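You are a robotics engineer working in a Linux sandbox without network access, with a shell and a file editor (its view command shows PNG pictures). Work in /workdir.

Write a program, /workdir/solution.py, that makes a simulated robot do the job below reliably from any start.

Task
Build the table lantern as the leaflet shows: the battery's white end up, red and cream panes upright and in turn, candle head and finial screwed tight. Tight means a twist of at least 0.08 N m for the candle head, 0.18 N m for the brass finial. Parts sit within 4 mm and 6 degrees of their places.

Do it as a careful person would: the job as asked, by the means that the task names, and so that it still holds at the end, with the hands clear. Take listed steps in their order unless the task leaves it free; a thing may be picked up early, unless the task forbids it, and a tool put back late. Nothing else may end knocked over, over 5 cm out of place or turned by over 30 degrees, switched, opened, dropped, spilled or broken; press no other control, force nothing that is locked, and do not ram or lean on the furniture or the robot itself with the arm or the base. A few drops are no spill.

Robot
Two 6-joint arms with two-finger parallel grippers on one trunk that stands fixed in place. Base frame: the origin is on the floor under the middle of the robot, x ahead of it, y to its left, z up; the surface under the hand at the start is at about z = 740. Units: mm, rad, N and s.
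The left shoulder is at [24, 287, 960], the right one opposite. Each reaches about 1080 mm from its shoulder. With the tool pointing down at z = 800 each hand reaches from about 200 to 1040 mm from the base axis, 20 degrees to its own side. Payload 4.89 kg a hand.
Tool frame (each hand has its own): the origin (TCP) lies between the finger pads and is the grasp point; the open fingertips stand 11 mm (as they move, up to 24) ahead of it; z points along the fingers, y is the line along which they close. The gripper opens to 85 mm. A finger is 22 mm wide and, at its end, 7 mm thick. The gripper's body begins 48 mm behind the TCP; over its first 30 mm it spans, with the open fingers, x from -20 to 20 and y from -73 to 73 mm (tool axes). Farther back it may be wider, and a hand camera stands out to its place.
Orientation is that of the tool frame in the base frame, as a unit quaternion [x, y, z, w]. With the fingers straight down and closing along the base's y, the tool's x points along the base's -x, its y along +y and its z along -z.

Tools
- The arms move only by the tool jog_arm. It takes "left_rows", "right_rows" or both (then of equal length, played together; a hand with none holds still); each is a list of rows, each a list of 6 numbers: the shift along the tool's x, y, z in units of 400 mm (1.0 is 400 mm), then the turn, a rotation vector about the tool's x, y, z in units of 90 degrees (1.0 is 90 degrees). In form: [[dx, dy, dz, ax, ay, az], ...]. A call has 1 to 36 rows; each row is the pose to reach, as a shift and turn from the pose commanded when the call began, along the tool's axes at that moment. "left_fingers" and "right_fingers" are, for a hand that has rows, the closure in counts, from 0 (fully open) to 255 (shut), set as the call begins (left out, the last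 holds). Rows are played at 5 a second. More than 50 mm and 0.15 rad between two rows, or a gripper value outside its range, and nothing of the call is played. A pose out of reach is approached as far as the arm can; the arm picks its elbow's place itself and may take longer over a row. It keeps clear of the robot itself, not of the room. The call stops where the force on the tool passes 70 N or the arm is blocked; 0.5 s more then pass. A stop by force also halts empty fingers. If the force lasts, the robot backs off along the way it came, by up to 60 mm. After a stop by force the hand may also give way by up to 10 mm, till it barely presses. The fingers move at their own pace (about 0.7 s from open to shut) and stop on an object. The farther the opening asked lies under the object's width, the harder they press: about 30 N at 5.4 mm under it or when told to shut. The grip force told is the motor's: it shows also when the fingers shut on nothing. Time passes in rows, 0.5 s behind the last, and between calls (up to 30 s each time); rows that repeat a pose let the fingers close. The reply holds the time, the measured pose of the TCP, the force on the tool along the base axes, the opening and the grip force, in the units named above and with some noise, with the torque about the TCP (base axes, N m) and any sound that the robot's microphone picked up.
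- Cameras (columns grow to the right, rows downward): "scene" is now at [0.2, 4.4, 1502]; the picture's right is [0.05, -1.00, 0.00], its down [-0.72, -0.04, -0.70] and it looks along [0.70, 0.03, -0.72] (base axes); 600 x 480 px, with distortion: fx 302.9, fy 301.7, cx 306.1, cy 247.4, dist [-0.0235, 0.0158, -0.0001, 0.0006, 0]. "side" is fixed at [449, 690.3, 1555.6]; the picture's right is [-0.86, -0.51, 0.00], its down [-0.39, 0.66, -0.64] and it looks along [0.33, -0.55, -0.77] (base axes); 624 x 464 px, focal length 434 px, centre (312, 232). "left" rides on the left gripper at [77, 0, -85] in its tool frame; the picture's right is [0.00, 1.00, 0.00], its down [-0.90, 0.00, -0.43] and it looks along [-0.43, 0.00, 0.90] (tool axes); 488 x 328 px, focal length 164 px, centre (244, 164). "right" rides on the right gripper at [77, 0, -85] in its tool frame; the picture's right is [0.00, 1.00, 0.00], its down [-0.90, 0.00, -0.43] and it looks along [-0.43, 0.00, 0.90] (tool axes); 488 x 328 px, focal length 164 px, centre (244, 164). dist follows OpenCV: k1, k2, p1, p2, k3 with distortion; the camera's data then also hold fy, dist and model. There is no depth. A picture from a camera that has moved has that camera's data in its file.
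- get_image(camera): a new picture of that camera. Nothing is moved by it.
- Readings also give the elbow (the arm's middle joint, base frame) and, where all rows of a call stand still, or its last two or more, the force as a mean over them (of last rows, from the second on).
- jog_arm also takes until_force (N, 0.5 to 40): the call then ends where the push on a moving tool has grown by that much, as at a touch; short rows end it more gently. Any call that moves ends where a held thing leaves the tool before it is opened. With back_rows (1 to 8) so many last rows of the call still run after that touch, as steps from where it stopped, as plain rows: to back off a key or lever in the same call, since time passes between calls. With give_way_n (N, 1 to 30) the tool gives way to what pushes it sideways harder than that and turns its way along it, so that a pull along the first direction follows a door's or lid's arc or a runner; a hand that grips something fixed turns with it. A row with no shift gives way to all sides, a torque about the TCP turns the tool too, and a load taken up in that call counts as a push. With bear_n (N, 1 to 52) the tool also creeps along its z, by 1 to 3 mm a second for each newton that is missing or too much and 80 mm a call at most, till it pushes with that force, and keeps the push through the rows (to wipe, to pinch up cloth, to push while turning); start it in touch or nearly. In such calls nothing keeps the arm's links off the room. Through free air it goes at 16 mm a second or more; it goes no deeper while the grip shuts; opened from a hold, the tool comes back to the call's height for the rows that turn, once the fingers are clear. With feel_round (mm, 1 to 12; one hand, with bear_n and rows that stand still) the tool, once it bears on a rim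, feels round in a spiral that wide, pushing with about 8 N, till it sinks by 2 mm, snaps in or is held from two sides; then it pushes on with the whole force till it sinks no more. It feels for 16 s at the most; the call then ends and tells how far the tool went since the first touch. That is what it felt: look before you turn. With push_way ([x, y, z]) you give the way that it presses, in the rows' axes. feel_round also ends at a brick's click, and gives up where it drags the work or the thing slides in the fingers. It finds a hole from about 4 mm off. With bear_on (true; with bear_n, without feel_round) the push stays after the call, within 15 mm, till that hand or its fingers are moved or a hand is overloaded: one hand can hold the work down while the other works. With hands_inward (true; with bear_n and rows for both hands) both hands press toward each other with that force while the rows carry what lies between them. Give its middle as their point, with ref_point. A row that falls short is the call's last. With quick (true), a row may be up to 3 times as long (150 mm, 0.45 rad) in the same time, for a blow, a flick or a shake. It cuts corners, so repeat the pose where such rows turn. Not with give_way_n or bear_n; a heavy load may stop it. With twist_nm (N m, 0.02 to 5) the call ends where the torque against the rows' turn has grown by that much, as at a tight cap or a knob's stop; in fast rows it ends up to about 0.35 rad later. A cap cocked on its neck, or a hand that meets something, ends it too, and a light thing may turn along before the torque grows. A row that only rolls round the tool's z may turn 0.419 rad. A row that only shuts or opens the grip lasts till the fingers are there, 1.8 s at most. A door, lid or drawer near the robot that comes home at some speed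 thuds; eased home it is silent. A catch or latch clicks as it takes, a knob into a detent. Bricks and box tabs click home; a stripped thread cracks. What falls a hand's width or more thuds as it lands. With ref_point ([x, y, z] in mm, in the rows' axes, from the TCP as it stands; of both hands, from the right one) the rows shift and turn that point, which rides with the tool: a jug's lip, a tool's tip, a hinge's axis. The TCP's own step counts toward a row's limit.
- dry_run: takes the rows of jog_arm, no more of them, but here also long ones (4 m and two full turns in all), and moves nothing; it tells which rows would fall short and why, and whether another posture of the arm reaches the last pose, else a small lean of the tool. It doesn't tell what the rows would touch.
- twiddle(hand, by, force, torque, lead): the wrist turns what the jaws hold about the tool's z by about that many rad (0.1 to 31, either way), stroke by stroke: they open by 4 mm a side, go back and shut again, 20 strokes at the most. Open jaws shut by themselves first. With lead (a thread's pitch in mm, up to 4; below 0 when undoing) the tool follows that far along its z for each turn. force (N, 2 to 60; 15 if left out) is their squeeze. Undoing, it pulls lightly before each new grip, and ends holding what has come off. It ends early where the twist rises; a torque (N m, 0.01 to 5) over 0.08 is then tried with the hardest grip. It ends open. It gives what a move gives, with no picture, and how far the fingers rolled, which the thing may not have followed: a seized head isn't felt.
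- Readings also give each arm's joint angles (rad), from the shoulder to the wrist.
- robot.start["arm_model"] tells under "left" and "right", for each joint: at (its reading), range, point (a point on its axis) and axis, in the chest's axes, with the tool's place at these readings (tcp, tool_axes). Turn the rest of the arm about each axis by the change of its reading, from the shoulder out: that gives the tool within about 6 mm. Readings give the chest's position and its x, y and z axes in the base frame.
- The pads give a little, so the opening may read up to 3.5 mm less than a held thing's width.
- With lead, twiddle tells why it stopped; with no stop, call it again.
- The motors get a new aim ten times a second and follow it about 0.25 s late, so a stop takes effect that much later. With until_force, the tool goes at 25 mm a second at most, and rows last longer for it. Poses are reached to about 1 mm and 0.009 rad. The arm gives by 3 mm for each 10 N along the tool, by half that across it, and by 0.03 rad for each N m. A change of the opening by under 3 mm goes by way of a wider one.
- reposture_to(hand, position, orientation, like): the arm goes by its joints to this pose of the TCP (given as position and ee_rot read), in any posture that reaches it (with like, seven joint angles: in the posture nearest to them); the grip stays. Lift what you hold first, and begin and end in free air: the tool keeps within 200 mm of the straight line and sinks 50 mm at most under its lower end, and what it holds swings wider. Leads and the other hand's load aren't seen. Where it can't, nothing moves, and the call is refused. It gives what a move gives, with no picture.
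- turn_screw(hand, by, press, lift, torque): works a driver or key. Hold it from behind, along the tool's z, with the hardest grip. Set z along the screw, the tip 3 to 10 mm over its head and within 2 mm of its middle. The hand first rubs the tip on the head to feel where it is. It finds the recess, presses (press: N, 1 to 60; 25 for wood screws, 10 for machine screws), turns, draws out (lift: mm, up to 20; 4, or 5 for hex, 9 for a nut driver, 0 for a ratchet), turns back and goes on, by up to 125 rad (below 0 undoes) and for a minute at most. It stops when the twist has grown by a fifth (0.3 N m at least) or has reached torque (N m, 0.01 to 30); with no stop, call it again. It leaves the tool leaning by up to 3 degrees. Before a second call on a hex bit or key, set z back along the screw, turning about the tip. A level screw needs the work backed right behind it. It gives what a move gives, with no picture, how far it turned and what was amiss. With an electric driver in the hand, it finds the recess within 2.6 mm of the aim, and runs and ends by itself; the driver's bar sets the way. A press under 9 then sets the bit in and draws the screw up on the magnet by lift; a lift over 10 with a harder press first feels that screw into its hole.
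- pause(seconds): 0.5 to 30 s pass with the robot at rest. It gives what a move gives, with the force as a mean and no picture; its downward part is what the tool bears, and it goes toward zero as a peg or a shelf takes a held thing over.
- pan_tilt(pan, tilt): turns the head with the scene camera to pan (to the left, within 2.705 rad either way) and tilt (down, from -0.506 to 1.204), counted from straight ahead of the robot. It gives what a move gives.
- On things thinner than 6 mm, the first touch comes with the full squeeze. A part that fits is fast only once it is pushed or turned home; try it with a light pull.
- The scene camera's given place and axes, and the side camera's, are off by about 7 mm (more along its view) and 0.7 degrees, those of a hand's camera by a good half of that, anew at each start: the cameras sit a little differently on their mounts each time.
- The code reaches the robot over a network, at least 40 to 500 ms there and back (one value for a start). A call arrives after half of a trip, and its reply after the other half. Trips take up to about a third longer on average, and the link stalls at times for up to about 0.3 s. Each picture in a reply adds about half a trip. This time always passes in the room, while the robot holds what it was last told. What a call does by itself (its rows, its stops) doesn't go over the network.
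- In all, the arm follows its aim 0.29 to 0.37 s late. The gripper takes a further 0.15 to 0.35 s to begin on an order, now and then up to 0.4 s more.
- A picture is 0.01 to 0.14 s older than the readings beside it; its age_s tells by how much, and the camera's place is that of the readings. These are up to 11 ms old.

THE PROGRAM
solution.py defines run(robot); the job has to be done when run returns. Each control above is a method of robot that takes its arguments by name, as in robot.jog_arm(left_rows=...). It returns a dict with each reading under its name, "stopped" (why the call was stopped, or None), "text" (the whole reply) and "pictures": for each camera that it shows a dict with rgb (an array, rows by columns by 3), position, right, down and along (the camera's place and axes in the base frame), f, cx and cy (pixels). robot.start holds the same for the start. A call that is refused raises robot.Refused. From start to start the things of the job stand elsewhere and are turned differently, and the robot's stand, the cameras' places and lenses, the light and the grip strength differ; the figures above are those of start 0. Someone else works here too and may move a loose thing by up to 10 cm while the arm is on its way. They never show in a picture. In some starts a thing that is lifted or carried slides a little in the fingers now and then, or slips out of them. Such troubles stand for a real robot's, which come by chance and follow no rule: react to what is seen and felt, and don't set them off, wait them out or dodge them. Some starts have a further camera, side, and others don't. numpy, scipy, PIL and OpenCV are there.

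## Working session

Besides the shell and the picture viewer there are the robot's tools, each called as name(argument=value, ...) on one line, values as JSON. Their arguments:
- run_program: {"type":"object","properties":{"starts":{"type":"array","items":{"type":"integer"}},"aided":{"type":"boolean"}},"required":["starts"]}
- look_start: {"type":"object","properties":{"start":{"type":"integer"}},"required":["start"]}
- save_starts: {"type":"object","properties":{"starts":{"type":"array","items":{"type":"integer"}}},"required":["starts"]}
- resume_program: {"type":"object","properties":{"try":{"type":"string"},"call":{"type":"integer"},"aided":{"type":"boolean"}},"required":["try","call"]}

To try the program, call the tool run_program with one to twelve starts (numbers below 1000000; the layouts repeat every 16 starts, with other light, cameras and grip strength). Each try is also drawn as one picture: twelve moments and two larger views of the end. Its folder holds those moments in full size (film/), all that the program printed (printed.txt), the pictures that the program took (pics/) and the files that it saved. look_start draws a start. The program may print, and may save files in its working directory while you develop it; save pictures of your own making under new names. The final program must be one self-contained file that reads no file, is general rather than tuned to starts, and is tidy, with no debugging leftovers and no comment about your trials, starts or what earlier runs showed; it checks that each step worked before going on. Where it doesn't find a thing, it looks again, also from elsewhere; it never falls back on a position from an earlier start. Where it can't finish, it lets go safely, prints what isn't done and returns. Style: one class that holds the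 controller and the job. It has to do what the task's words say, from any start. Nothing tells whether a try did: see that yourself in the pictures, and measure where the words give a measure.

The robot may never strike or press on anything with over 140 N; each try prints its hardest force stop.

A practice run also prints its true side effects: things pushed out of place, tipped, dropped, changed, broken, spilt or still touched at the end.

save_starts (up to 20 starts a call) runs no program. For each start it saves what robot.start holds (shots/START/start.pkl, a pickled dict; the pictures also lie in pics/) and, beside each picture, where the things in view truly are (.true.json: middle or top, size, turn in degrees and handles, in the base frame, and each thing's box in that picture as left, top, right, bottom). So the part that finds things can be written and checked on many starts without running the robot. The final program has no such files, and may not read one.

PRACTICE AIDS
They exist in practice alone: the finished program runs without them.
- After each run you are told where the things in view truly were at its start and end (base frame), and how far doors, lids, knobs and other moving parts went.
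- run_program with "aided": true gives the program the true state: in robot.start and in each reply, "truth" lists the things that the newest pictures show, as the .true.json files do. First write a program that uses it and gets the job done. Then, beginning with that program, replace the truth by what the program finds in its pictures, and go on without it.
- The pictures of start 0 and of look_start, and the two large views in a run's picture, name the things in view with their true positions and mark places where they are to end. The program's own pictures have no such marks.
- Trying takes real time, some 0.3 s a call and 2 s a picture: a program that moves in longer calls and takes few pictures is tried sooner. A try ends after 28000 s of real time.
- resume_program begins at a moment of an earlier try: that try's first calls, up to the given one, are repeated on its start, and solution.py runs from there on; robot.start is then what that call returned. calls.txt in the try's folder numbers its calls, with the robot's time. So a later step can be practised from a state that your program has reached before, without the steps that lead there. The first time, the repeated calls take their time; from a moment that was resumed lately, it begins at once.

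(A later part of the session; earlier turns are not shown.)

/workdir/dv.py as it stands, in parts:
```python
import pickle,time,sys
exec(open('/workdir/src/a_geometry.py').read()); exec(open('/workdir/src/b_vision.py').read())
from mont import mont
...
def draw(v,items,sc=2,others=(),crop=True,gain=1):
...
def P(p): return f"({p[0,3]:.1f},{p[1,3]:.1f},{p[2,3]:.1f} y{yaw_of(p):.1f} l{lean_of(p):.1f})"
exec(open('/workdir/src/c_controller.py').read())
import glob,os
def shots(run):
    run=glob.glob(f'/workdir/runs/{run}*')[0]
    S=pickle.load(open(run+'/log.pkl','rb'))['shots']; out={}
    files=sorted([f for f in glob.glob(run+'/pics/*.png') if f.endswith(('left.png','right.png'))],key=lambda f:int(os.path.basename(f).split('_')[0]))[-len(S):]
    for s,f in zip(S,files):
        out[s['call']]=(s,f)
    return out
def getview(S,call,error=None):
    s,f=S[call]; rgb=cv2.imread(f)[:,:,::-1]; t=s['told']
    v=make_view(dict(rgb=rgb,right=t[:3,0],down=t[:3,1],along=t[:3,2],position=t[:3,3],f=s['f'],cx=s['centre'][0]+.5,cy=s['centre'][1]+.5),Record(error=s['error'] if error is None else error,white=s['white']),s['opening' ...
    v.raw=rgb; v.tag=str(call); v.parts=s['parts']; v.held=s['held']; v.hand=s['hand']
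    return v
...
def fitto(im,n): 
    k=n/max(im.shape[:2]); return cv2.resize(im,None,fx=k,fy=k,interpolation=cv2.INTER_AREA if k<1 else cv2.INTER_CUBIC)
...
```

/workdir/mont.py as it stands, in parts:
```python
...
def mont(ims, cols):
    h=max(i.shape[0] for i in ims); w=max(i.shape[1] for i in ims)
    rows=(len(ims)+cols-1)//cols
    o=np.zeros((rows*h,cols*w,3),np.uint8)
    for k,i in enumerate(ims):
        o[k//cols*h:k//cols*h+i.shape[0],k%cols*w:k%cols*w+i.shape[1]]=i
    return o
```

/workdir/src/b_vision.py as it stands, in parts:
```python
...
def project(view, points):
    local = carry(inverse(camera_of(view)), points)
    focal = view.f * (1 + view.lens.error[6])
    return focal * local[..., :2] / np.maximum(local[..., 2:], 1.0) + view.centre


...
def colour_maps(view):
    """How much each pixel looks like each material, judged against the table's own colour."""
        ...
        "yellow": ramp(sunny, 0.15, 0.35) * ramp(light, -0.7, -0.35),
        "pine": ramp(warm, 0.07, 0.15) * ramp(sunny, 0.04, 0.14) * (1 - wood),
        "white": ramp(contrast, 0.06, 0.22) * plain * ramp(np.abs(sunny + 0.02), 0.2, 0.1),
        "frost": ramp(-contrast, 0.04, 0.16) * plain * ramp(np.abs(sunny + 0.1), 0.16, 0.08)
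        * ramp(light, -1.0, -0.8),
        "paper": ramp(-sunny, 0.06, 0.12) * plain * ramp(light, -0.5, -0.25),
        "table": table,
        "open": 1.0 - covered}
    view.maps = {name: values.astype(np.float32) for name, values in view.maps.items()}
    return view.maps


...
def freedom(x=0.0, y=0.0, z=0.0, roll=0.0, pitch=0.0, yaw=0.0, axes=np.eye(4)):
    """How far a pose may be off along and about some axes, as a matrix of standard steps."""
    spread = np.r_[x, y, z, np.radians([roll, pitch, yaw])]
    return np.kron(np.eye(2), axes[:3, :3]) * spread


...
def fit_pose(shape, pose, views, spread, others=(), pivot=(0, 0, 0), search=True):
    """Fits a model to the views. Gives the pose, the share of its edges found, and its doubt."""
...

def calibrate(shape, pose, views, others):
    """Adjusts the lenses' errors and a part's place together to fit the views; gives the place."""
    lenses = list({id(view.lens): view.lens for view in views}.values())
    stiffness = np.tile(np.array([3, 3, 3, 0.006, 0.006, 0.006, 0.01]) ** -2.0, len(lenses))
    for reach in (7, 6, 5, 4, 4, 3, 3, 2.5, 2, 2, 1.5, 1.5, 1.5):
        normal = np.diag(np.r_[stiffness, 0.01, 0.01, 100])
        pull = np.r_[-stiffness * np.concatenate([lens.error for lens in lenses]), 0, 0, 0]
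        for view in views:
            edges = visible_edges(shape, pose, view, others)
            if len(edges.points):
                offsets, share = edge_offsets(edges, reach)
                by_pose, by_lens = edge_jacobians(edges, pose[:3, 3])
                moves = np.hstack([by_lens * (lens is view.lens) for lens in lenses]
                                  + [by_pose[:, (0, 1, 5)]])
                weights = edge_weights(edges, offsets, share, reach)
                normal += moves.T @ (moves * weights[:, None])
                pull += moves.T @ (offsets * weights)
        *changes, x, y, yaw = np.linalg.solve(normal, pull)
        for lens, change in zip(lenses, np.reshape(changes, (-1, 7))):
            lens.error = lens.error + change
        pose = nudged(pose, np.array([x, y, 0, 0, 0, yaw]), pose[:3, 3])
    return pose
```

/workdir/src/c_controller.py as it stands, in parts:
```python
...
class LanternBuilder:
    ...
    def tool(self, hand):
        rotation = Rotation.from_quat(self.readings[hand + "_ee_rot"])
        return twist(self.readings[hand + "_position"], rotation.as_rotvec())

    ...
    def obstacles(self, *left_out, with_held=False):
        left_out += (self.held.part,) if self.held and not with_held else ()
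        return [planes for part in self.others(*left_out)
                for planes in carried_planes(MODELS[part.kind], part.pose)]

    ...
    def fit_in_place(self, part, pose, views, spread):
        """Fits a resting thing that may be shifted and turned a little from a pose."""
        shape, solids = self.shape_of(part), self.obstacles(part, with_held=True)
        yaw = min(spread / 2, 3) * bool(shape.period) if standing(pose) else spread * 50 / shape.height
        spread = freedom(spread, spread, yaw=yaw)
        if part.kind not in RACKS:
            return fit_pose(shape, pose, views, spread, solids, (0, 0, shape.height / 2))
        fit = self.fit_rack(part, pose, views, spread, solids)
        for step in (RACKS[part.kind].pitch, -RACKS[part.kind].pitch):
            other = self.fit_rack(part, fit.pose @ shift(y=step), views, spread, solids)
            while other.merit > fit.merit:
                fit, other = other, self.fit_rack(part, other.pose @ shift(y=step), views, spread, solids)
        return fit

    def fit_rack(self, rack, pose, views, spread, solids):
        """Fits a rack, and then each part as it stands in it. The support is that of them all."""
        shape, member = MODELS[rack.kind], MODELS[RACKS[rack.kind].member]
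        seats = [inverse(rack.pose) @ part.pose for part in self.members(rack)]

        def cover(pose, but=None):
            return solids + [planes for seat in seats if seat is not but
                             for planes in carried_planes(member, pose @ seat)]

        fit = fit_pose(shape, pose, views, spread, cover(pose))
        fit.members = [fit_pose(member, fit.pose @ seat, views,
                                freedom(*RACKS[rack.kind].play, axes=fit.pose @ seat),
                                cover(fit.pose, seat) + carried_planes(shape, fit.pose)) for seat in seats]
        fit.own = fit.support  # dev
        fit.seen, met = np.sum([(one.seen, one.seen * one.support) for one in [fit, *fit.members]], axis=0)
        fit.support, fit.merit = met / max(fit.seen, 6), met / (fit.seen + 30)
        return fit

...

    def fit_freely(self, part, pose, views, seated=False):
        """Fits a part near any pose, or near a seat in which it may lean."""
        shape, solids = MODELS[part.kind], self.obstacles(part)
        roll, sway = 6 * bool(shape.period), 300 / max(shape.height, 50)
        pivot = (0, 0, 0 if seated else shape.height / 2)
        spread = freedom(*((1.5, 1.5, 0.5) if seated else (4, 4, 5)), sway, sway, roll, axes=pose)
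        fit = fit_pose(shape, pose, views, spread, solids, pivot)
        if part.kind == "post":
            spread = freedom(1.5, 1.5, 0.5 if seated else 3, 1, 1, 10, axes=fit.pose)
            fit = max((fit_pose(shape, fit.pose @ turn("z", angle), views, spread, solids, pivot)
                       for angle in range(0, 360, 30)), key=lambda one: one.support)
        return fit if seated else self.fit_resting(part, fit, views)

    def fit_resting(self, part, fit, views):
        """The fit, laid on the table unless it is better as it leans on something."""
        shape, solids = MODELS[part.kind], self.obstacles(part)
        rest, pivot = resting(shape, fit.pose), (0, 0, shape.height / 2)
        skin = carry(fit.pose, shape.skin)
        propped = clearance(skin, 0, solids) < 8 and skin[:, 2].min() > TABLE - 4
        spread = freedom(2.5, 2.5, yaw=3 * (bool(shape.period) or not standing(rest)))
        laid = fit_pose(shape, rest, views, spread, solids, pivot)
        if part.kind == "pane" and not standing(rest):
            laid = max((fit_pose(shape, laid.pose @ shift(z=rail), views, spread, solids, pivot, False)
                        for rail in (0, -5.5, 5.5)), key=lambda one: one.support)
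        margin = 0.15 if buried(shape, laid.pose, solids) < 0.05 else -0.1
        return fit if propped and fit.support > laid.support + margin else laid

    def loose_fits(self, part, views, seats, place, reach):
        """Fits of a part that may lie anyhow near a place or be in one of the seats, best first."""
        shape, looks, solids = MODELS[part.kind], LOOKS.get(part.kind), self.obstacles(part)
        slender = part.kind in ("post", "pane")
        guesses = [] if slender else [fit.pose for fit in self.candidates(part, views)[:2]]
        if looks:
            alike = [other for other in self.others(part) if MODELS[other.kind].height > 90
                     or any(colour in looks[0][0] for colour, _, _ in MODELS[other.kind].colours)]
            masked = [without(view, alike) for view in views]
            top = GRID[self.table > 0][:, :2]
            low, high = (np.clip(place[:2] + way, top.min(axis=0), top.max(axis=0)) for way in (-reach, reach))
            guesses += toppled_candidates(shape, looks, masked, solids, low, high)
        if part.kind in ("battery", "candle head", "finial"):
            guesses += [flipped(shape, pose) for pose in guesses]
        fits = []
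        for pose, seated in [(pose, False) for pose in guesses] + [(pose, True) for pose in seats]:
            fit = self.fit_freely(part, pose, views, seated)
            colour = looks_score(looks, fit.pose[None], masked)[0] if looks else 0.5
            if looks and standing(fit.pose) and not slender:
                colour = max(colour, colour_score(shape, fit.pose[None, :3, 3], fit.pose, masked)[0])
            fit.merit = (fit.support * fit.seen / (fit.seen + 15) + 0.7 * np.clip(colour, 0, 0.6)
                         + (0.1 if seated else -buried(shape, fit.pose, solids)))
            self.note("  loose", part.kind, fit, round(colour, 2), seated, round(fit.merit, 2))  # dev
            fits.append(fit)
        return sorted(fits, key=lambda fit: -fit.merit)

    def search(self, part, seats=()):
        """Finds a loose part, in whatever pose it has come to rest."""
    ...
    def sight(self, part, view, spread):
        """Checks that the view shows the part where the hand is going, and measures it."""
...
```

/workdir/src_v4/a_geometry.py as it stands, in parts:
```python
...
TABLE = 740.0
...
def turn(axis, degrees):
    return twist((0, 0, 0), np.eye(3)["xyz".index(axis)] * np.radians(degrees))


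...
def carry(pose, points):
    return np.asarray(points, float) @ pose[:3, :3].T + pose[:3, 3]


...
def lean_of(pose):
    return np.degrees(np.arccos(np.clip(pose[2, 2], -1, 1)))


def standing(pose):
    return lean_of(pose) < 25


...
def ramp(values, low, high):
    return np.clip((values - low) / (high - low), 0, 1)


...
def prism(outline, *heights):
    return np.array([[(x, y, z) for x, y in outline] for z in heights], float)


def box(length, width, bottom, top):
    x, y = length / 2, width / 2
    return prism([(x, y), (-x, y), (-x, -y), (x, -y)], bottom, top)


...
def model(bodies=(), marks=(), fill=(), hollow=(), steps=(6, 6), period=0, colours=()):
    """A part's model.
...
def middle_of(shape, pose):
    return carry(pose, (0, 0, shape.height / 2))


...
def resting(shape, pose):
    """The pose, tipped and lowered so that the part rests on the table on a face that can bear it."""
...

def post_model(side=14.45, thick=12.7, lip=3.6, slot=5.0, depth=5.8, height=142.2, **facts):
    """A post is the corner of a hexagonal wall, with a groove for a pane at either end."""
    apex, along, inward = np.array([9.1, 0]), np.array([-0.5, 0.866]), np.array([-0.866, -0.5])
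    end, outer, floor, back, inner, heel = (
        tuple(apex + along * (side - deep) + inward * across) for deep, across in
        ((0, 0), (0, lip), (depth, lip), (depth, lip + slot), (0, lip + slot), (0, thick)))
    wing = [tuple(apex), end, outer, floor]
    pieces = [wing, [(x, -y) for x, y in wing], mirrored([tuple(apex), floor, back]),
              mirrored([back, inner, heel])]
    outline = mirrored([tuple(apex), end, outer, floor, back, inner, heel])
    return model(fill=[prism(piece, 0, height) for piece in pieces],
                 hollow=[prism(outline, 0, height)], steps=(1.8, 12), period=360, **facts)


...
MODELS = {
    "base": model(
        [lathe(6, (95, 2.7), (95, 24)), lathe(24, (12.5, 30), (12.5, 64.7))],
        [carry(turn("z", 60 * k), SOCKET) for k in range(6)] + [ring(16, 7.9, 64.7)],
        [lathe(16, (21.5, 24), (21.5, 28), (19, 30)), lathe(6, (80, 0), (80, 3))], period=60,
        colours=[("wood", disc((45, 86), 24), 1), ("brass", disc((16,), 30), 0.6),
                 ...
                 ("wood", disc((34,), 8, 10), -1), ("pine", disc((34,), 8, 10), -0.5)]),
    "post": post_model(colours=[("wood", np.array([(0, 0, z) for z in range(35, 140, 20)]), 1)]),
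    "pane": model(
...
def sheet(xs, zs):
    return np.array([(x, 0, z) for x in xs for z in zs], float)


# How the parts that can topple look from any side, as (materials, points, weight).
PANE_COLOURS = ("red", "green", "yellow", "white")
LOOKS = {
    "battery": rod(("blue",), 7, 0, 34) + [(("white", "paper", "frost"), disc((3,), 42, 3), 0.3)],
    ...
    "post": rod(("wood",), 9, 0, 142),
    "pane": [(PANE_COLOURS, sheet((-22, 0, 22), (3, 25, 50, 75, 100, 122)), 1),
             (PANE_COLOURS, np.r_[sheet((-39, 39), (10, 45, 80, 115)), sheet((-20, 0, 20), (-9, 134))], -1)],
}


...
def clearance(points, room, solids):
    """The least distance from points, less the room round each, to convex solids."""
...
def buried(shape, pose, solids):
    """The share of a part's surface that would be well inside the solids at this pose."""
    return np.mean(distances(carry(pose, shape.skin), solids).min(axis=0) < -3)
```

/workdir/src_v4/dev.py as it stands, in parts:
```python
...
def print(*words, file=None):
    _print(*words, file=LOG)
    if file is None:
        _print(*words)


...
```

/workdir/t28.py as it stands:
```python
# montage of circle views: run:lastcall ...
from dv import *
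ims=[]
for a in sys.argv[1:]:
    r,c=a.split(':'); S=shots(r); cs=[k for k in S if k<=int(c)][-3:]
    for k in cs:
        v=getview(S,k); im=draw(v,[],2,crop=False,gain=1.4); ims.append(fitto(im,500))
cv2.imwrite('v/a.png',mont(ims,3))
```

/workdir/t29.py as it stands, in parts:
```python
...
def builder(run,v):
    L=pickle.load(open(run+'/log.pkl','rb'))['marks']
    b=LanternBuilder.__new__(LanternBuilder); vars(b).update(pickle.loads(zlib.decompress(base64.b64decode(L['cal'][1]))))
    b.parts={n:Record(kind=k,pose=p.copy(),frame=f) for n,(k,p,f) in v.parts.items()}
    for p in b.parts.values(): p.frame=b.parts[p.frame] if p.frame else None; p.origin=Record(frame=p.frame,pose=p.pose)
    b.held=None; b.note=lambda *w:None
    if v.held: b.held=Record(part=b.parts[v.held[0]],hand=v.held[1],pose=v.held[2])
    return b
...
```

```bash
cd /workdir; cat > t30.py <<'EOF'
# benchmark of loose_fits on recorded circles after drops: t30.py kind [show]
from dv import *
import re
from multiprocessing import Pool
from t29 import builder
def cases(kind):
    out=[]
    for run in sorted(glob.glob('/workdir/runs/02[5-9]*')+glob.glob('/workdir/runs/03*')):
        if not os.path.exists(run+'/log.pkl'): continue
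        T=open(run+'/log.txt').read(); 
        for m in re.finditer(r'\[(\d+)\] DROP ('+kind+r'(?: \d)?) \d+ \d+ \((\S+),(\S+),(\S+) ',T):
            rest=T[m.end():]; end=re.search(r'FOUND|GAVE|Not fin',rest).start()
            cs=sorted({int(c) for c in re.findall(r'\[(\d+)\]   loose',rest[:end])})
            S=shots(os.path.basename(run)); keys=sorted(S); first=max(k for k in keys if k<int(m[1]))
            for j,c in enumerate(cs[:2]):
                three=[k for k in keys if k<=c][-3:]
                if len({S[k][0]['hand'] for k in three})==1: out.append((run,m[2],three,first,j))
    return out
def one(a):
    run,name,cs,first,j=a; S=shots(os.path.basename(run)); views=[getview(S,c) for c in cs]; b=builder(run,views[0]); part=b.parts[name]
    for v in views: v.lens.white=views[0].lens.white
    place=np.mean([v.tool[:3,3] for v in views],axis=0); true=None
    seats=[]
    before=[S[k][0]['parts'][name] for k in sorted(S) if k<=first and name in S[k][0]['parts'] and not S[k][0]['held']]
    seats=[before[-1][1]]
    T=[np.array(t['centre']) for t in S[cs[-1]][0]['truth'] if part.kind in t['name'] and 'centre' in t]
    others=[middle_of(MODELS[p.kind],p.pose) for p in b.parts.values() if p.kind==part.kind and p is not part]
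    T=[t for t in T if all(np.linalg.norm(t-o)>12 for o in others)]
    t0=time.time(); fits=b.loose_fits(part,views,seats,place,320); f=fits[0]; mid=middle_of(MODELS[part.kind],f.pose)
    true=min(T,key=lambda t:np.linalg.norm(t-mid)) if T else None
    e=np.linalg.norm(true-mid) if T else -1
    line=f"{run[-11:]} {name} {cs[-1]} c{j} err {e:5.1f} dist {np.linalg.norm(((true if T else mid)-place)[:2]):4.0f} mid {mid.round()} l{lean_of(f.pose):.0f} s{f.support:.2f} n{f.seen:.0f} m{f.merit:.2f} next {[round(float(x.merit),2) for x in fits[1:3]]} t{time.time()-t0:.0f}"+(f" true {true}" if e>5 else '')
    return line,[fitto(draw(v,[(part.kind,f.pose)],3,b.obstacles(part),crop=True,gain=1.4),190) for v in views] if len(sys.argv)>2 else None
if __name__=='__main__':
    C=cases(sys.argv[1]); 
    if len(sys.argv)>3: C=[c for c in C if any(x in c[0][-11:]+':'+str(c[2][-1]) for x in sys.argv[3:])]
    R=Pool(2).map(one,C,1); print('\n'.join(r[0] for r in R))
    if len(sys.argv)>2: cv2.imwrite('v/a.png',mont([im for r in R for im in r[1]],6))
EOF
export OMP_NUM_THREADS=1 OPENBLAS_NUM_THREADS=1; time python3 t30.py pane; python3 t30.py "candle head"
```

```text
026_start39 pane 2 743 c0 err   0.5 dist   78 mid [ 842. -175.  808.] l4 s0.88 n205 m1.01 next [0.96, 0.55] t4
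026_start39 pane 2 750 c1 err   1.0 dist    3 mid [ 842. -175.  809.] l4 s0.95 n267 m1.10 next [0.29, 0.22] t4
026_start39 pane 5 859 c0 err   0.5 dist  100 mid [ 838. -280.  808.] l5 s0.87 n190 m0.93 next [0.18, 0.03] t5
026_start39 pane 5 866 c1 err   0.7 dist    2 mid [ 837. -280.  808.] l5 s0.87 n270 m0.93 next [0.8, 0.02] t4
026_start40 pane 1 479 c0 err  18.6 dist  124 mid [766.  79. 745.] l88 s0.82 n134 m0.69 next [0.58, 0.55] t4 true [764.  86. 762.]
026_start40 pane 1 486 c1 err   6.7 dist    6 mid [762.  88. 756.] l110 s0.72 n322 m1.05 next [0.48, 0.46] t4 true [764.  86. 762.]
026_start40 pane 5 627 c0 err   9.2 dist   33 mid [ 794. -128.  808.] l3 s0.65 n189 m0.73 next [0.4, 0.38] t3 true [ 802. -128.  813.]
026_start41 pane 2 586 c0 err   1.9 dist   81 mid [869. -66. 808.] l1 s0.61 n192 m0.67 next [0.36, 0.24] t3
026_start41 pane 2 593 c1 err   0.5 dist  245 mid [869. -64. 808.] l3 s0.97 n124 m1.14 next [0.21, 0.12] t4
026_start41 pane 5 735 c0 err   4.9 dist  142 mid [ 957. -136.  762.] l108 s0.84 n280 m1.22 next [0.92, 0.51] t4
026_start41 pane 5 742 c1 err  17.2 dist   69 mid [ 955. -140.  742.] l90 s0.79 n199 m0.92 next [0.54, 0.47] t4 true [ 960. -136.  758.]
026_start42 pane 0 632 c0 err   4.7 dist   63 mid [809.  24. 742.] l90 s0.64 n225 m0.89 next [0.59, 0.41] t4
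026_start42 pane 5 823 c0 err   2.0 dist  343 mid [553. -39. 742.] l90 s0.86 n249 m1.16 next [1.15, 0.73] t4
026_start42 pane 5 830 c1 err   0.7 dist    4 mid [554. -36. 742.] l90 s0.87 n358 m1.20 next [0.8, 0.71] t4
026_start43 pane 4 610 c0 err  37.8 dist  142 mid [ 922. -271.  806.] l15 s0.44 n183 m0.52 next [0.47, 0.46] t3 true [ 886. -281.  808.]
026_start43 pane 4 617 c1 err  17.7 dist   12 mid [ 877. -165.  802.] l180 s0.44 n350 m0.55 next [0.55, 0.45] t4 true [ 892. -173.  808.]
026_start44 pane 3 466 c0 err   2.3 dist   36 mid [799. -36. 807.] l3 s0.62 n196 m0.71 next [0.27, 0.25] t4
026_start44 pane 3 473 c1 err   1.0 dist  214 mid [798. -34. 809.] l3 s0.96 n182 m1.03 next [0.24, 0.18] t4
026_start45 pane 0 514 c0 err  21.2 dist   54 mid [804.  26. 742.] l90 s0.82 n128 m0.91 next [0.51, 0.42] t4 true [811.  24. 762.]
026_start45 pane 4 971 c0 err   4.3 dist   98 mid [ 858. -114.  766.] l86 s0.94 n127 m1.04 next [0.91, 0.84] t3
026_start45 pane 4 978 c1 err   4.0 dist    5 mid [ 856. -119.  769.] l92 s0.92 n361 m1.16 next [0.96, 0.4] t4
026_start46 pane 2 534 c0 err   0.5 dist   89 mid [ 922. -162.  808.] l5 s0.72 n198 m0.86 next [0.3, 0.2] t4
026_start46 pane 5 654 c0 err  48.2 dist   74 mid [ 837. -160.  797.] l180 s0.59 n222 m0.62 next [0.51, 0.37] t4 true [ 843. -189.  759.]
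026_start46 pane 5 661 c1 err  19.2 dist   95 mid [ 828. -184.  770.] l90 s0.42 n250 m0.56 next [0.33, 0.31] t4 true [ 843. -189.  759.]
026_start47 pane 1 471 c0 err   0.7 dist   34 mid [797.  25. 808.] l4 s0.86 n194 m0.95 next [0.54, 0.28] t3
026_start47 pane 5 602 c0 err 489.5 dist  122 mid [826. 374. 791.] l115 s0.64 n97 m0.50 next [0.33, 0.25] t4 true [570. -41. 749.]
026_start47 pane 5 615 c1 err 579.5 dist  424 mid [841. 470. 783.] l53 s0.50 n143 m0.33 next [0.32, 0.3] t3 true [570. -41. 749.]
026_start48 pane 0 469 c0 err  15.0 dist  110 mid [ 737. -127.  742.] l90 s0.90 n145 m1.17 next [0.75, 0.43] t4 true [ 741. -131.  756.]
026_start48 pane 0 476 c1 err  15.2 dist    6 mid [ 737. -127.  742.] l90 s0.83 n221 m0.96 next [0.37, 0.32] t4 true [ 741. -131.  756.]
026_start48 pane 5 668 c0 err   1.7 dist  125 mid [ 923. -102.  760.] l111 s0.83 n282 m1.20 next [0.66, 0.46] t5
026_start48 pane 5 675 c1 err  15.3 dist  138 mid [ 738. -126.  742.] l90 s0.78 n210 m0.87 next [0.71, 0.36] t5 true [ 742. -131.  756.]
026_start49 pane 2 529 c0 err  14.2 dist   70 mid [670. -80. 742.] l90 s0.77 n221 m0.99 next [0.47, 0.42] t5 true [668. -81. 756.]
026_start49 pane 3 633 c0 err   2.4 dist  253 mid [ 664. -146.  742.] l90 s0.72 n231 m1.03 next [0.75, 0.33] t4
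026_start49 pane 3 642 c1 err   1.0 dist    1 mid [ 661. -148.  742.] l90 s0.68 n353 m0.98 next [0.4, 0.38] t4
026_start50 pane 0 508 c0 err   3.6 dist  157 mid [878.  90. 742.] l90 s0.80 n276 m1.01 next [0.54, 0.46] t5
026_start50 pane 0 515 c1 err   1.4 dist   20 mid [881.  88. 742.] l90 s0.89 n348 m1.25 next [0.63, 0.61] t4
026_start50 pane 4 785 c0 err  10.5 dist   90 mid [ 916. -122.  809.] l6 s0.85 n199 m0.90 next [0.64, 0.38] t4 true [ 913. -132.  808.]
026_start39 candle head 228 c0 err  -1.0 dist   96 mid [682. 129. 754.] l102 s0.27 n69 m0.58 next [0.51, 0.45] t7
026_start39 candle head 238 c1 err  -1.0 dist  194 mid [684.  26. 772.] l180 s0.50 n37 m0.53 next [0.43, 0.38] t6
026_start40 candle head 195 c0 err  -1.0 dist  159 mid [663. 271. 772.] l0 s0.96 n92 m1.25 next [1.25, 0.65] t7
026_start40 candle head 202 c1 err  -1.0 dist    4 mid [663. 271. 772.] l0 s0.83 n90 m1.00 next [0.62, 0.43] t6
026_start41 candle head 179 c0 err  -1.0 dist  224 mid [739. 381. 772.] l0 s0.57 n32 m0.60 next [0.58, 0.53] t7
026_start41 candle head 186 c1 err  -1.0 dist    7 mid [735. 387. 772.] l0 s0.49 n90 m0.78 next [0.54, 0.46] t8
026_start42 candle head 157 c0 err  -1.0 dist  170 mid [530. -35. 757.] l90 s0.13 n70 m0.44 next [0.34, 0.29] t5
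026_start42 candle head 170 c1 err  -1.0 dist  276 mid [644.  71. 801.] l48 s0.50 n74 m0.83 next [0.79, 0.34] t5
026_start43 candle head 186 c0 err  -1.0 dist   64 mid [686.  28. 815.] l91 s0.43 n89 m0.73 next [0.59, 0.38] t6
026_start43 candle head 193 c1 err  -1.0 dist    7 mid [699.  38. 808.] l161 s0.43 n103 m0.54 next [0.39, 0.36] t6
026_start45 candle head 185 c0 err  -1.0 dist  269 mid [650. 296. 797.] l88 s0.32 n52 m0.67 next [0.3, 0.21] t6
026_start45 candle head 192 c1 err  -1.0 dist  178 mid [699.  38. 826.] l92 s0.41 n55 m0.63 next [0.52, 0.47] t6
026_start48 candle head 158 c0 err  -1.0 dist  148 mid [644. 153. 772.] l0 s0.94 n61 m1.17 next [0.45, 0.43] t6
026_start48 candle head 165 c1 err  -1.0 dist    1 mid [644. 153. 772.] l0 s0.90 n95 m1.17 next [0.47, 0.42] t6
026_start49 candle head 140 c0 err  -1.0 dist   77 mid [830. 109. 757.] l90 s0.85 n85 m1.08 next [0.87, 0.85] t8
026_start49 candle head 147 c1 err  -1.0 dist   49 mid [830. 109. 757.] l90 s0.96 n87 m1.24 next [0.77, 0.75] t7
026_start50 candle head 173 c0 err  -1.0 dist  237 mid [671. 289. 757.] l90 s0.26 n51 m0.56 next [0.44, 0.37] t6
026_start50 candle head 180 c1 err  -1.0 dist  327 mid [750. -20. 773.] l5 s0.89 n18 m0.76 next [0.54, 0.38] t7
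real	1m19.107s
user	2m28.392s
sys	0m5.379s
```

```bash
cd /workdir; cat > t31.py <<'EOF'
from dv import *
ims=[]
for r,c,mid in (('026_start46',657,(843,-189,759)),('026_start46',652,(843,-189,759)),('026_start47',621,(570,-41,749)),('026_start47',600,(570,-41,749)),('026_start41',740,(960,-136,758)),('026_start42',828,(554,-36,742)),('026_start45',976,(856,-119,769)),('026_start48',666,(923,-102,760))):
    S=shots(r); c=min(S,key=lambda k:abs(k-c)); v=getview(S,c); m=colour_maps(v); p=project(v,np.array(mid,float)).astype(int); x,y=np.clip(p,50,(438,278))
    cut=lambda a:cv2.resize(np.ascontiguousarray(a[y-50:y+50,x-50:x+50]),(180,180),interpolation=cv2.INTER_CUBIC)
    red,light,blue=np.log((v.rgb+6)/(v.lens.white+6)).transpose(2,0,1)
    g=lambda a:cv2.cvtColor((cut(a).clip(0,1)*255).astype(np.uint8),cv2.COLOR_GRAY2BGR)
    ims+=[cut(v.raw[:,:,::-1]),g(np.max([m[k] for k in PANE_COLOURS],axis=0)),g(m['table']),g(0.5+(red-light)*4),g(0.5+(light-blue)*2),g(m['white']),g(m['yellow']),g(m['green'])]
cv2.imwrite('v/a.png',mont(ims,8))
EOF
python3 t31.py
```

```text
(no output)
```

View /workdir/v/a.png

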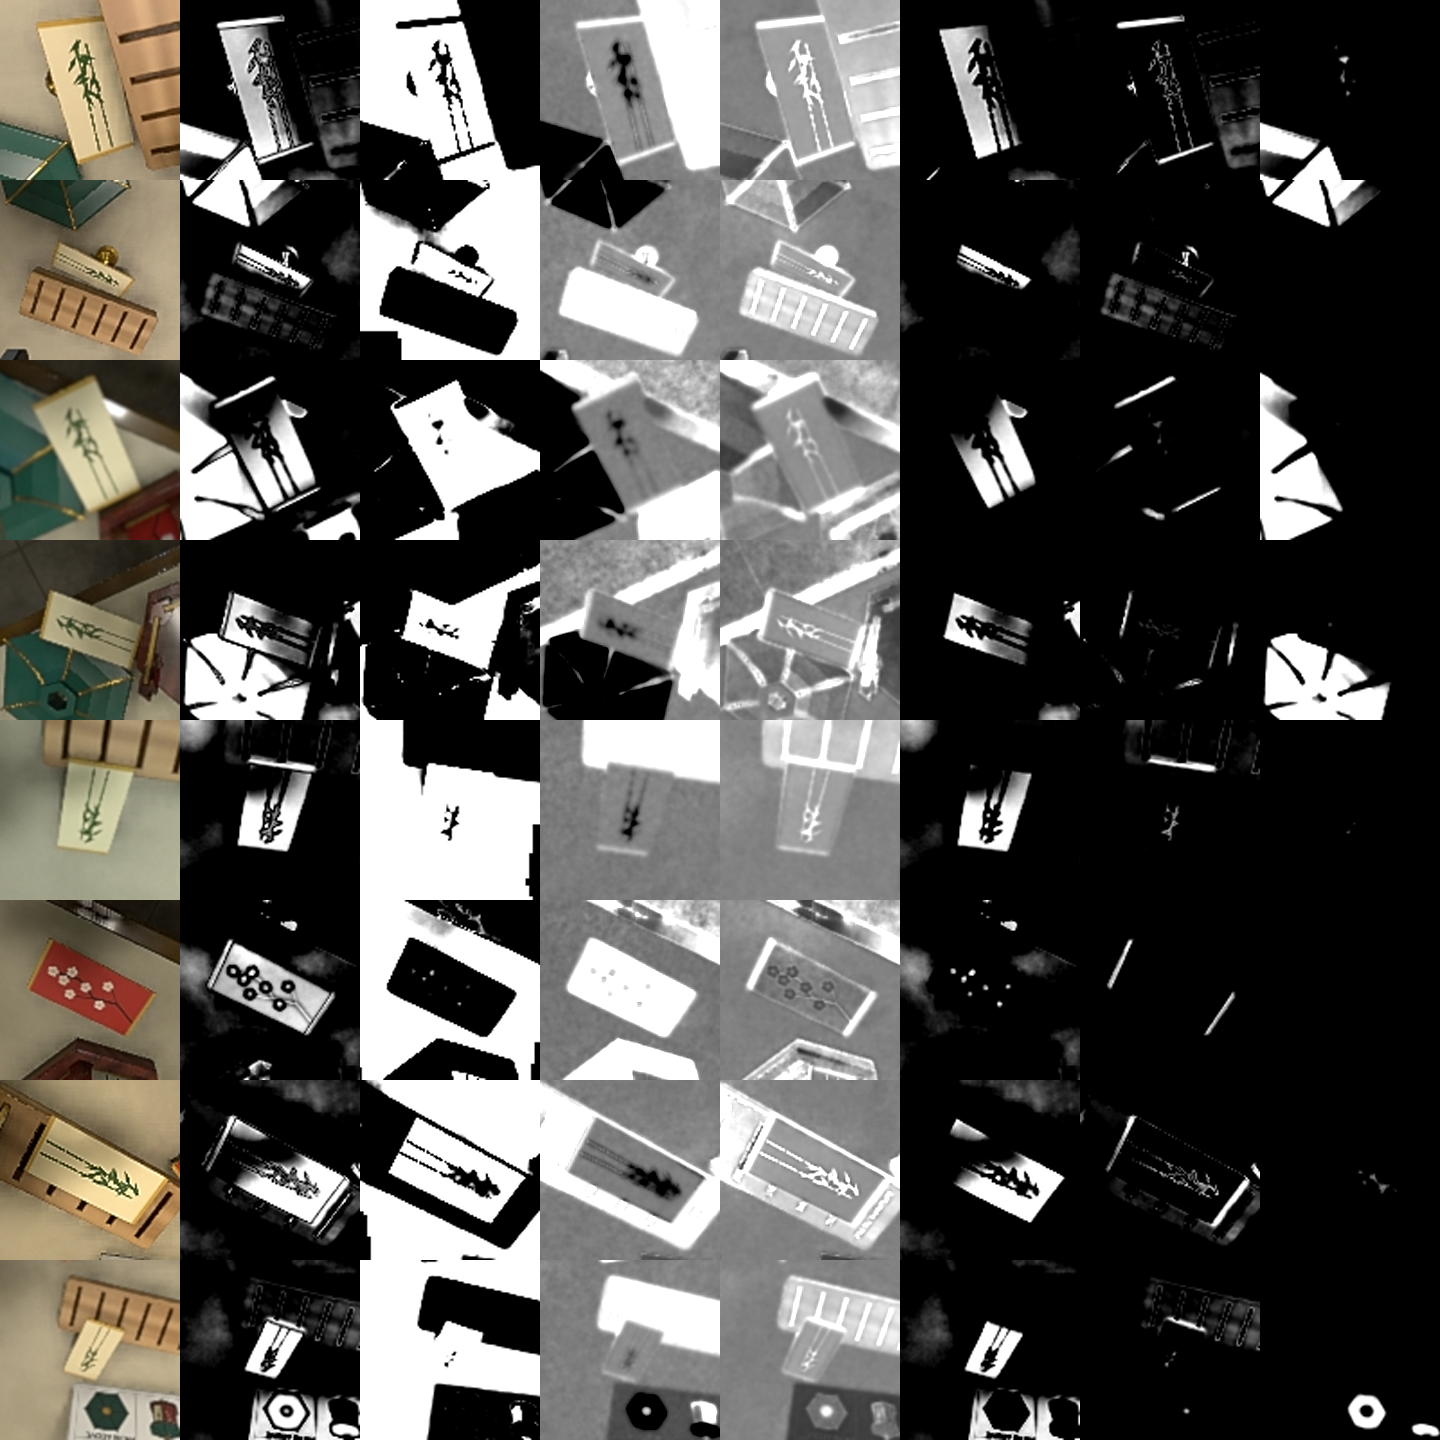

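```bash
cd /workdir; python3 - <<'EOF'
p='src/b_vision.py'; s=open(p).read()
s=s.replace('''    view.maps = {name: values.astype(np.float32) for name, values in view.maps.items()}
''','''    cream = ramp(np.maximum(contrast, light - 0.1), 0.06, 0.2) * plain * ramp(np.abs(sunny - 0.05), 0.2, 0.1)
    painted = np.max([view.maps["red"], view.maps["yellow"], cream], axis=0)
    view.maps["painted"] = ndimage.grey_closing(painted, size=7)
    view.maps = {name: values.astype(np.float32) for name, values in view.maps.items()}
''')
open(p,'w').write(s)
p='src/a_geometry.py'; s=open(p).read()
s=s.replace('''PANE_COLOURS = ("red", "green", "yellow", "white")
''','')
s=s.replace('''    "pane": [(PANE_COLOURS, sheet((-22, 0, 22), (3, 25, 50, 75, 100, 122)), 1),
             (PANE_COLOURS, np.r_[sheet((-39, 39), (10, 45, 80, 115)), sheet((-20, 0, 20), (-9, 134))], -1)],
}
''','''    "pane": [(("painted",), sheet((-25, 0, 25), (4, 27, 50, 75, 98, 121)), 1),
             (("painted",), np.r_[sheet((-37, 37), (10, 45, 80, 115)), sheet((-20, 0, 20), (-7, 132))], -1)],
}
# Models of loose parts, whose edges count alike whichever way they run.
LOOSE_MODELS = {**MODELS, "post": post_model(steps=(4, 6)),
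                "pane": model([prism(box(60, 4, 0, 0)[0, :, :2], 0, 5.5, 119.5, 125)], steps=(4, 3), period=180)}
''')
s=s.replace("def post_model(side=14.45, thick=12.7, lip=3.6, slot=5.0, depth=5.8, height=142.2, **facts):","def post_model(side=14.45, thick=12.7, lip=3.6, slot=5.0, depth=5.8, height=142.2, **facts):")
s=s.replace("hollow=[prism(outline, 0, height)], steps=(1.8, 12), period=360, **facts)","hollow=[prism(outline, 0, height)], period=360, **facts)")
s=s.replace('''"post": post_model(colours=[("wood", np.array([(0, 0, z) for z in range(35, 140, 20)]), 1)]),''','''"post": post_model(steps=(1.8, 12),
                       colours=[("wood", np.array([(0, 0, z) for z in range(35, 140, 20)]), 1)]),''')
open(p,'w').write(s)
p='src/c_controller.py'; s=open(p).read()
old=s[s.index("    def fit_freely(self"):s.index("    def loose_fits(self")]
new='''    def fit_freely(self, part, pose, views, seated=False):
        """Fits a part near any pose, or near a seat in which it may lean."""
        shape, solids = LOOSE_MODELS[part.kind], self.obstacles(part)
        roll, sway = 6 * bool(shape.period), 300 / max(shape.height, 50)
        pivot = (0, 0, 0 if seated else shape.height / 2)

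        def fitted(pose, *spread):
            return fit_pose(shape, pose, views, freedom(*spread, axes=pose), solids, pivot)

        spread = np.r_[(1.5, 1.5, 0.5) if seated else (4, 4, 5), sway, sway, roll]
        fit = fitted(pose, *spread)
        for scale in (2.5, 1.8):
            other = fitted(fitted(fit.pose, *spread * scale).pose, *spread * 0.6)
            fit = max(fit, other, key=sureness)
        if part.kind == "post":
            fit = max((fitted(fit.pose @ turn("z", angle), 1.5, 1.5, 0.5 if seated else 3, 1, 1, 10)
                       for angle in range(0, 360, 30)), key=sureness)
        return fit if seated else self.fit_resting(part, fit, views)

    def fit_resting(self, part, fit, views):
        """The fit, laid on the table unless it is better as it leans on something."""
        shape, solids = LOOSE_MODELS[part.kind], self.obstacles(part)
        rest, skin = resting(shape, fit.pose), carry(fit.pose, shape.skin)
        spread = freedom(2.5, 2.5, yaw=3 * (bool(shape.period) or not standing(rest)))
        laid = fit_pose(shape, rest, views, spread, solids, (0, 0, shape.height / 2))
        on_edge = part.kind == "pane" and abs(rest[2, 1]) < 0.5
        propped = clearance(skin, 0, solids) < 8 and skin[:, 2].min() > TABLE - 4
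        margin = -0.1 if buried(shape, laid.pose, solids) > 0.05 else 0.04
        return fit if on_edge or propped and sureness(fit) > sureness(laid) + margin else laid

'''
s=s.replace(old,new)
s=s.replace("fit.merit = (fit.support * fit.seen / (fit.seen + 15) + 0.7 * np.clip(colour, 0, 0.6)","fit.merit = (sureness(fit) + 0.7 * np.clip(colour, 0, 0.6)")
s=s.replace('''        fit.support, fit.merit = met / max(fit.seen, 6), met / (fit.seen + 30)
''','''        fit.support = met / max(fit.seen, 6)
''')
s=s.replace("while other.merit > fit.merit:","while sureness(other) > sureness(fit):")
s=s.replace("        fit.own = fit.support  # dev\n","")
open(p,'w').write(s)
p='src/b_vision.py'; s=open(p).read()
s=s.replace('''def calibrate(shape''','''def sureness(fit):
    """A fit's support, counted for less where few edges were in sight."""
    return fit.support * fit.seen / (fit.seen + 20)


def calibrate(shape''')
open(p,'w').write(s)
EOF
export OMP_NUM_THREADS=1 OPENBLAS_NUM_THREADS=1; time python3 t30.py pane | awk '{ if ($7>3.5) print; else g++ } END {print g, "good"}'; python3 t30.py post
```

```text
026_start40 pane 5 627 c0 err   5.7 dist   33 mid [ 801. -128.  807.] l9 s0.85 n130 m0.84 next [0.44, 0.41] t6 true [ 802. -128.  813.]
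026_start41 pane 5 735 c0 err   3.8 dist  142 mid [ 957. -136.  760.] l74 s0.89 n263 m1.25 next [0.74, 0.66] t8
026_start43 pane 4 610 c0 err 295.0 dist   98 mid [654.  28. 801.] l178 s0.69 n93 m0.47 next [0.46, 0.46] t8 true [ 895. -141.  808.]
026_start43 pane 4 617 c1 err  22.2 dist   41 mid [ 873. -140.  807.] l7 s0.34 n266 m0.59 next [0.49, 0.45] t9 true [ 895. -141.  808.]
026_start46 pane 5 654 c0 err  47.5 dist   74 mid [ 844. -153.  790.] l174 s0.52 n146 m0.61 next [0.48, 0.46] t11 true [ 843. -189.  759.]
026_start46 pane 5 661 c1 err  14.6 dist   95 mid [ 838. -193.  772.] l91 s0.53 n333 m0.74 next [0.42, 0.36] t10 true [ 843. -189.  759.]
026_start47 pane 5 615 c1 err 199.0 dist  424 mid [747.  40. 791.] l13 s0.78 n130 m0.73 next [0.63, 0.39] t9 true [570. -41. 749.]
026_start50 pane 4 785 c0 err  11.0 dist   90 mid [ 915. -121.  810.] l6 s0.70 n132 m0.71 next [0.45, 0.32] t8 true [ 913. -132.  808.]
29 good
026_start39 post 5 494 c0 err   7.1 dist   25 mid [820. 396. 810.] l22 s0.79 n125 m0.77 next [0.59, 0.43] t27 true [826. 394. 813.]
026_start39 post 5 507 c1 err   6.2 dist  187 mid [829. 389. 811.] l152 s0.81 n81 m0.58 next [0.48, 0.42] t23 true [826. 394. 813.]
026_start40 post 3 340 c0 err   1.9 dist   33 mid [893. 383. 815.] l1 s0.80 n87 m0.80 next [0.36, 0.33] t25
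026_start41 post 2 402 c0 err   1.4 dist   29 mid [848. 520. 816.] l1 s0.82 n93 m0.81 next [0.48, 0.38] t22
026_start42 post 2 381 c0 err   6.0 dist  157 mid [751. 236. 786.] l88 s0.87 n197 m1.21 next [0.54, 0.39] t23 true [753. 237. 780.]
026_start42 post 2 388 c1 err   1.0 dist    3 mid [753. 238. 780.] l90 s0.85 n337 m1.22 next [0.46, 0.44] t22
026_start43 post 5 458 c0 err   0.6 dist  142 mid [1008.  422.  750.] l90 s0.84 n214 m1.19 next [0.44, 0.43] t20
026_start43 post 5 465 c1 err   0.6 dist   75 mid [1008.  422.  750.] l90 s0.90 n299 m1.27 next [0.54, 0.36] t21
026_start44 post 2 272 c0 err   2.1 dist  110 mid [766. 617. 816.] l1 s0.87 n101 m1.14 next [0.76] t13
026_start44 post 2 279 c1 err   0.7 dist    2 mid [768. 618. 817.] l0 s0.88 n193 m1.19 next [0.93] t11
026_start45 post 2 376 c0 err   2.0 dist  105 mid [831. 438. 816.] l1 s0.85 n85 m1.01 next [0.68] t11
026_start45 post 2 383 c1 err   0.4 dist    2 mid [833. 438. 817.] l0 s0.85 n210 m1.16 next [0.91] t14
026_start46 post 3 342 c0 err   0.7 dist  103 mid [584. 158. 748.] l90 s0.87 n240 m1.22 next [1.13, 0.5] t24
026_start46 post 3 349 c1 err   3.1 dist    3 mid [586. 158. 750.] l90 s0.81 n291 m1.18 next [0.46, 0.26] t23
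026_start47 post 3 361 c0 err   6.8 dist    2 mid [580. 125. 816.] l1 s0.61 n177 m0.56 next [0.46, 0.37] t20 true [581. 129. 821.]
026_start48 post 3 315 c0 err   0.9 dist  243 mid [746. 206. 750.] l90 s0.86 n168 m1.11 next [0.32, 0.23] t21
026_start48 post 3 322 c1 err   0.9 dist    2 mid [745. 205. 750.] l90 s0.88 n310 m1.25 next [0.51, 0.31] t20
026_start49 post 3 327 c0 err   0.8 dist  125 mid [577. -47. 749.] l90 s0.96 n197 m1.29 next [0.62, 0.54] t22
026_start49 post 3 336 c1 err   0.5 dist    6 mid [578. -47. 749.] l90 s0.91 n191 m1.25 next [0.28, 0.26] t16
026_start50 post 4 395 c0 err 260.3 dist  142 mid [904. 451. 815.] l15 s0.56 n75 m0.54 next [0.4, 0.38] t19 true [804. 211. 811.]
026_start50 post 4 403 c1 err 253.8 dist  265 mid [910. 441. 816.] l6 s0.52 n42 m0.45 next [0.38, 0.24] t17 true [804. 211. 811.]
real	2m44.970s
user	5m10.460s
sys	0m6.622s
```

```bash
cd /workdir; python3 t28.py 026_start50:395 026_start39:228 026_start41:179 026_start43:186 
```

```text
(no output)
```

View /workdir/v/a.png

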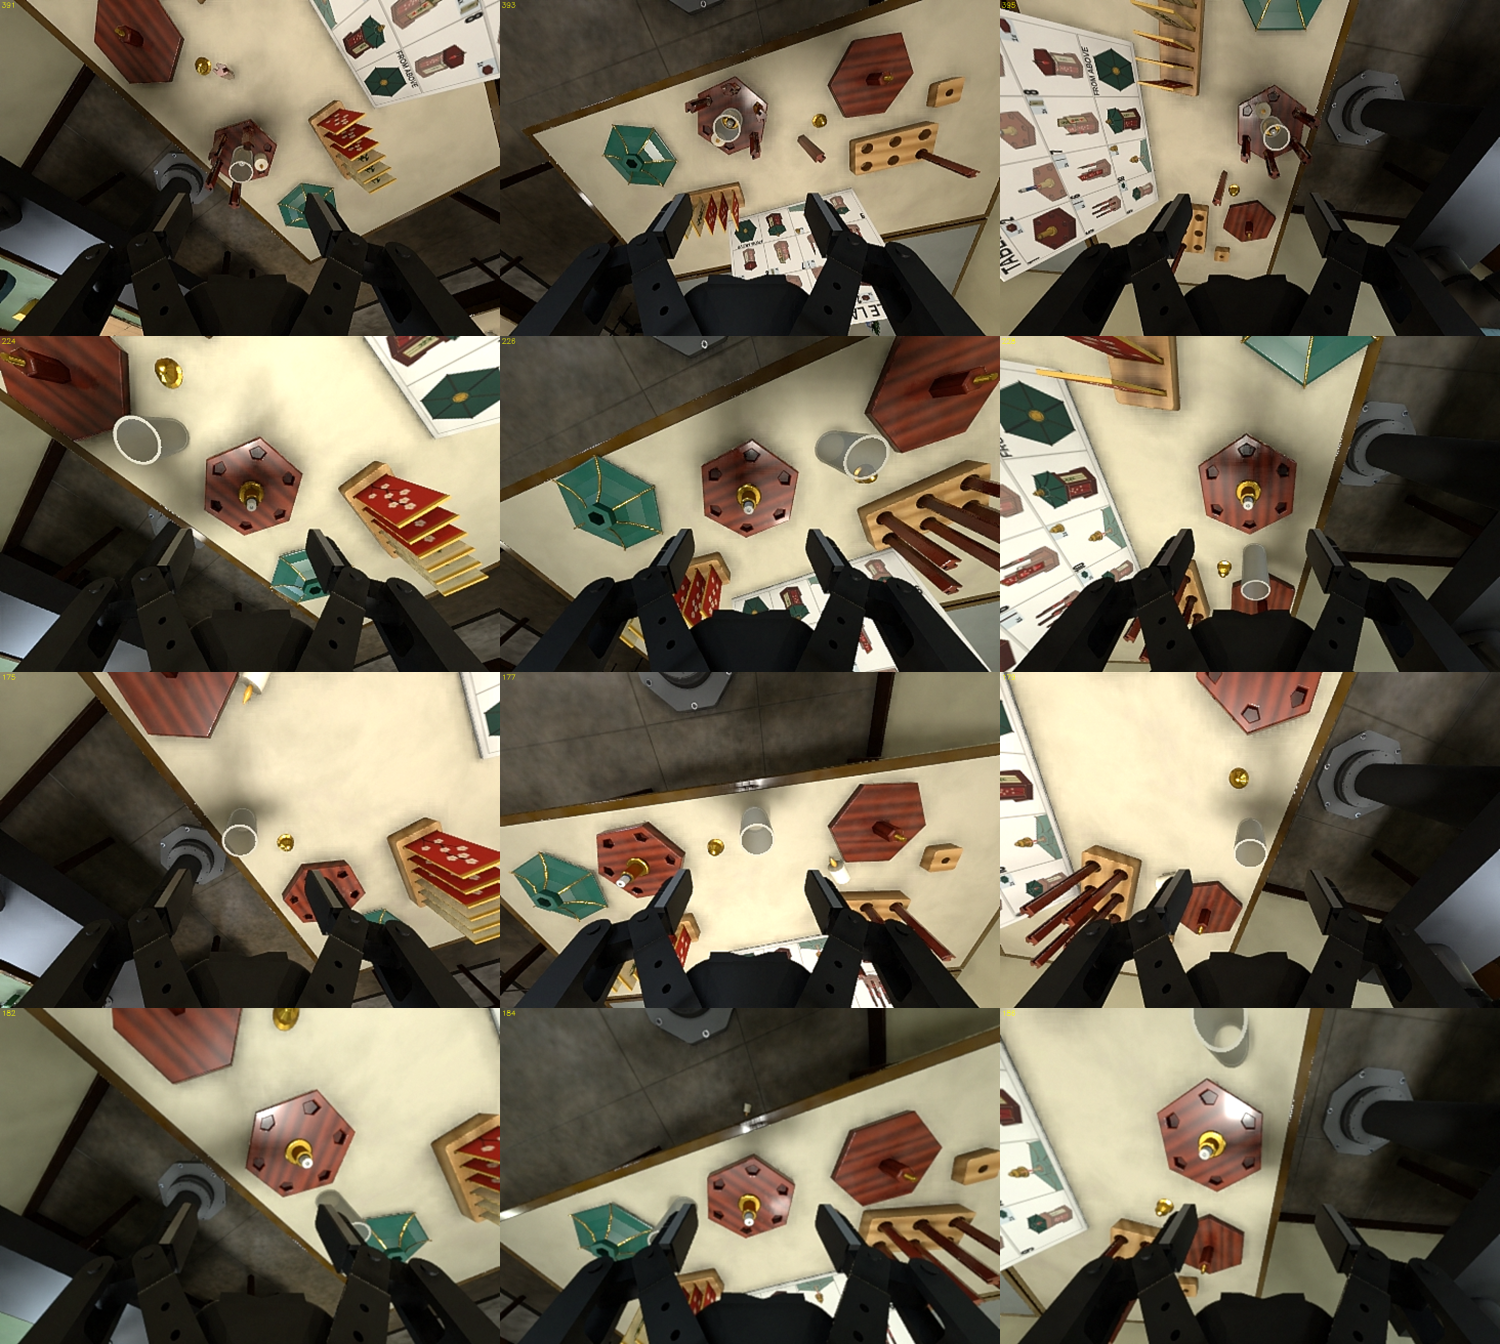

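```bash
cd /workdir; cat > t31.py <<'EOF'
from dv import *
ims=[]
for r,cs,mid in (('026_start41',(182,184,186),(735,387,757)),('026_start49',(143,147),(830,109,757)),('026_start42',(153,157),(644,71,785)),('026_start50',(171,),(750,-20,785))):
  for c in cs:
    S=shots(r); c=min(S,key=lambda k:abs(k-c)); v=getview(S,c); m=colour_maps(v); p=project(v,np.array(mid,float)).astype(int); x,y=np.clip(p,40,(448,288))
    cut=lambda a:cv2.resize(np.ascontiguousarray(a[y-40:y+40,x-40:x+40]),(170,170),interpolation=cv2.INTER_CUBIC)
    red,light,blue=np.log((v.rgb+6)/(v.lens.white+6)).transpose(2,0,1)
    g=lambda a:cv2.cvtColor((cut(a).clip(0,1)*255).astype(np.uint8),cv2.COLOR_GRAY2BGR)
    ims+=[cut(v.raw[:,:,::-1]),g(m['white']),g(m['paper']),g(m['frost']),g(0.5+(red-light)*4),g(0.5+(light-blue)*3),g(m['brass']),g(m['wood'])]
cv2.imwrite('v/a.png',mont(ims,8))
EOF
python3 t31.py
```

```text
(no output)
```

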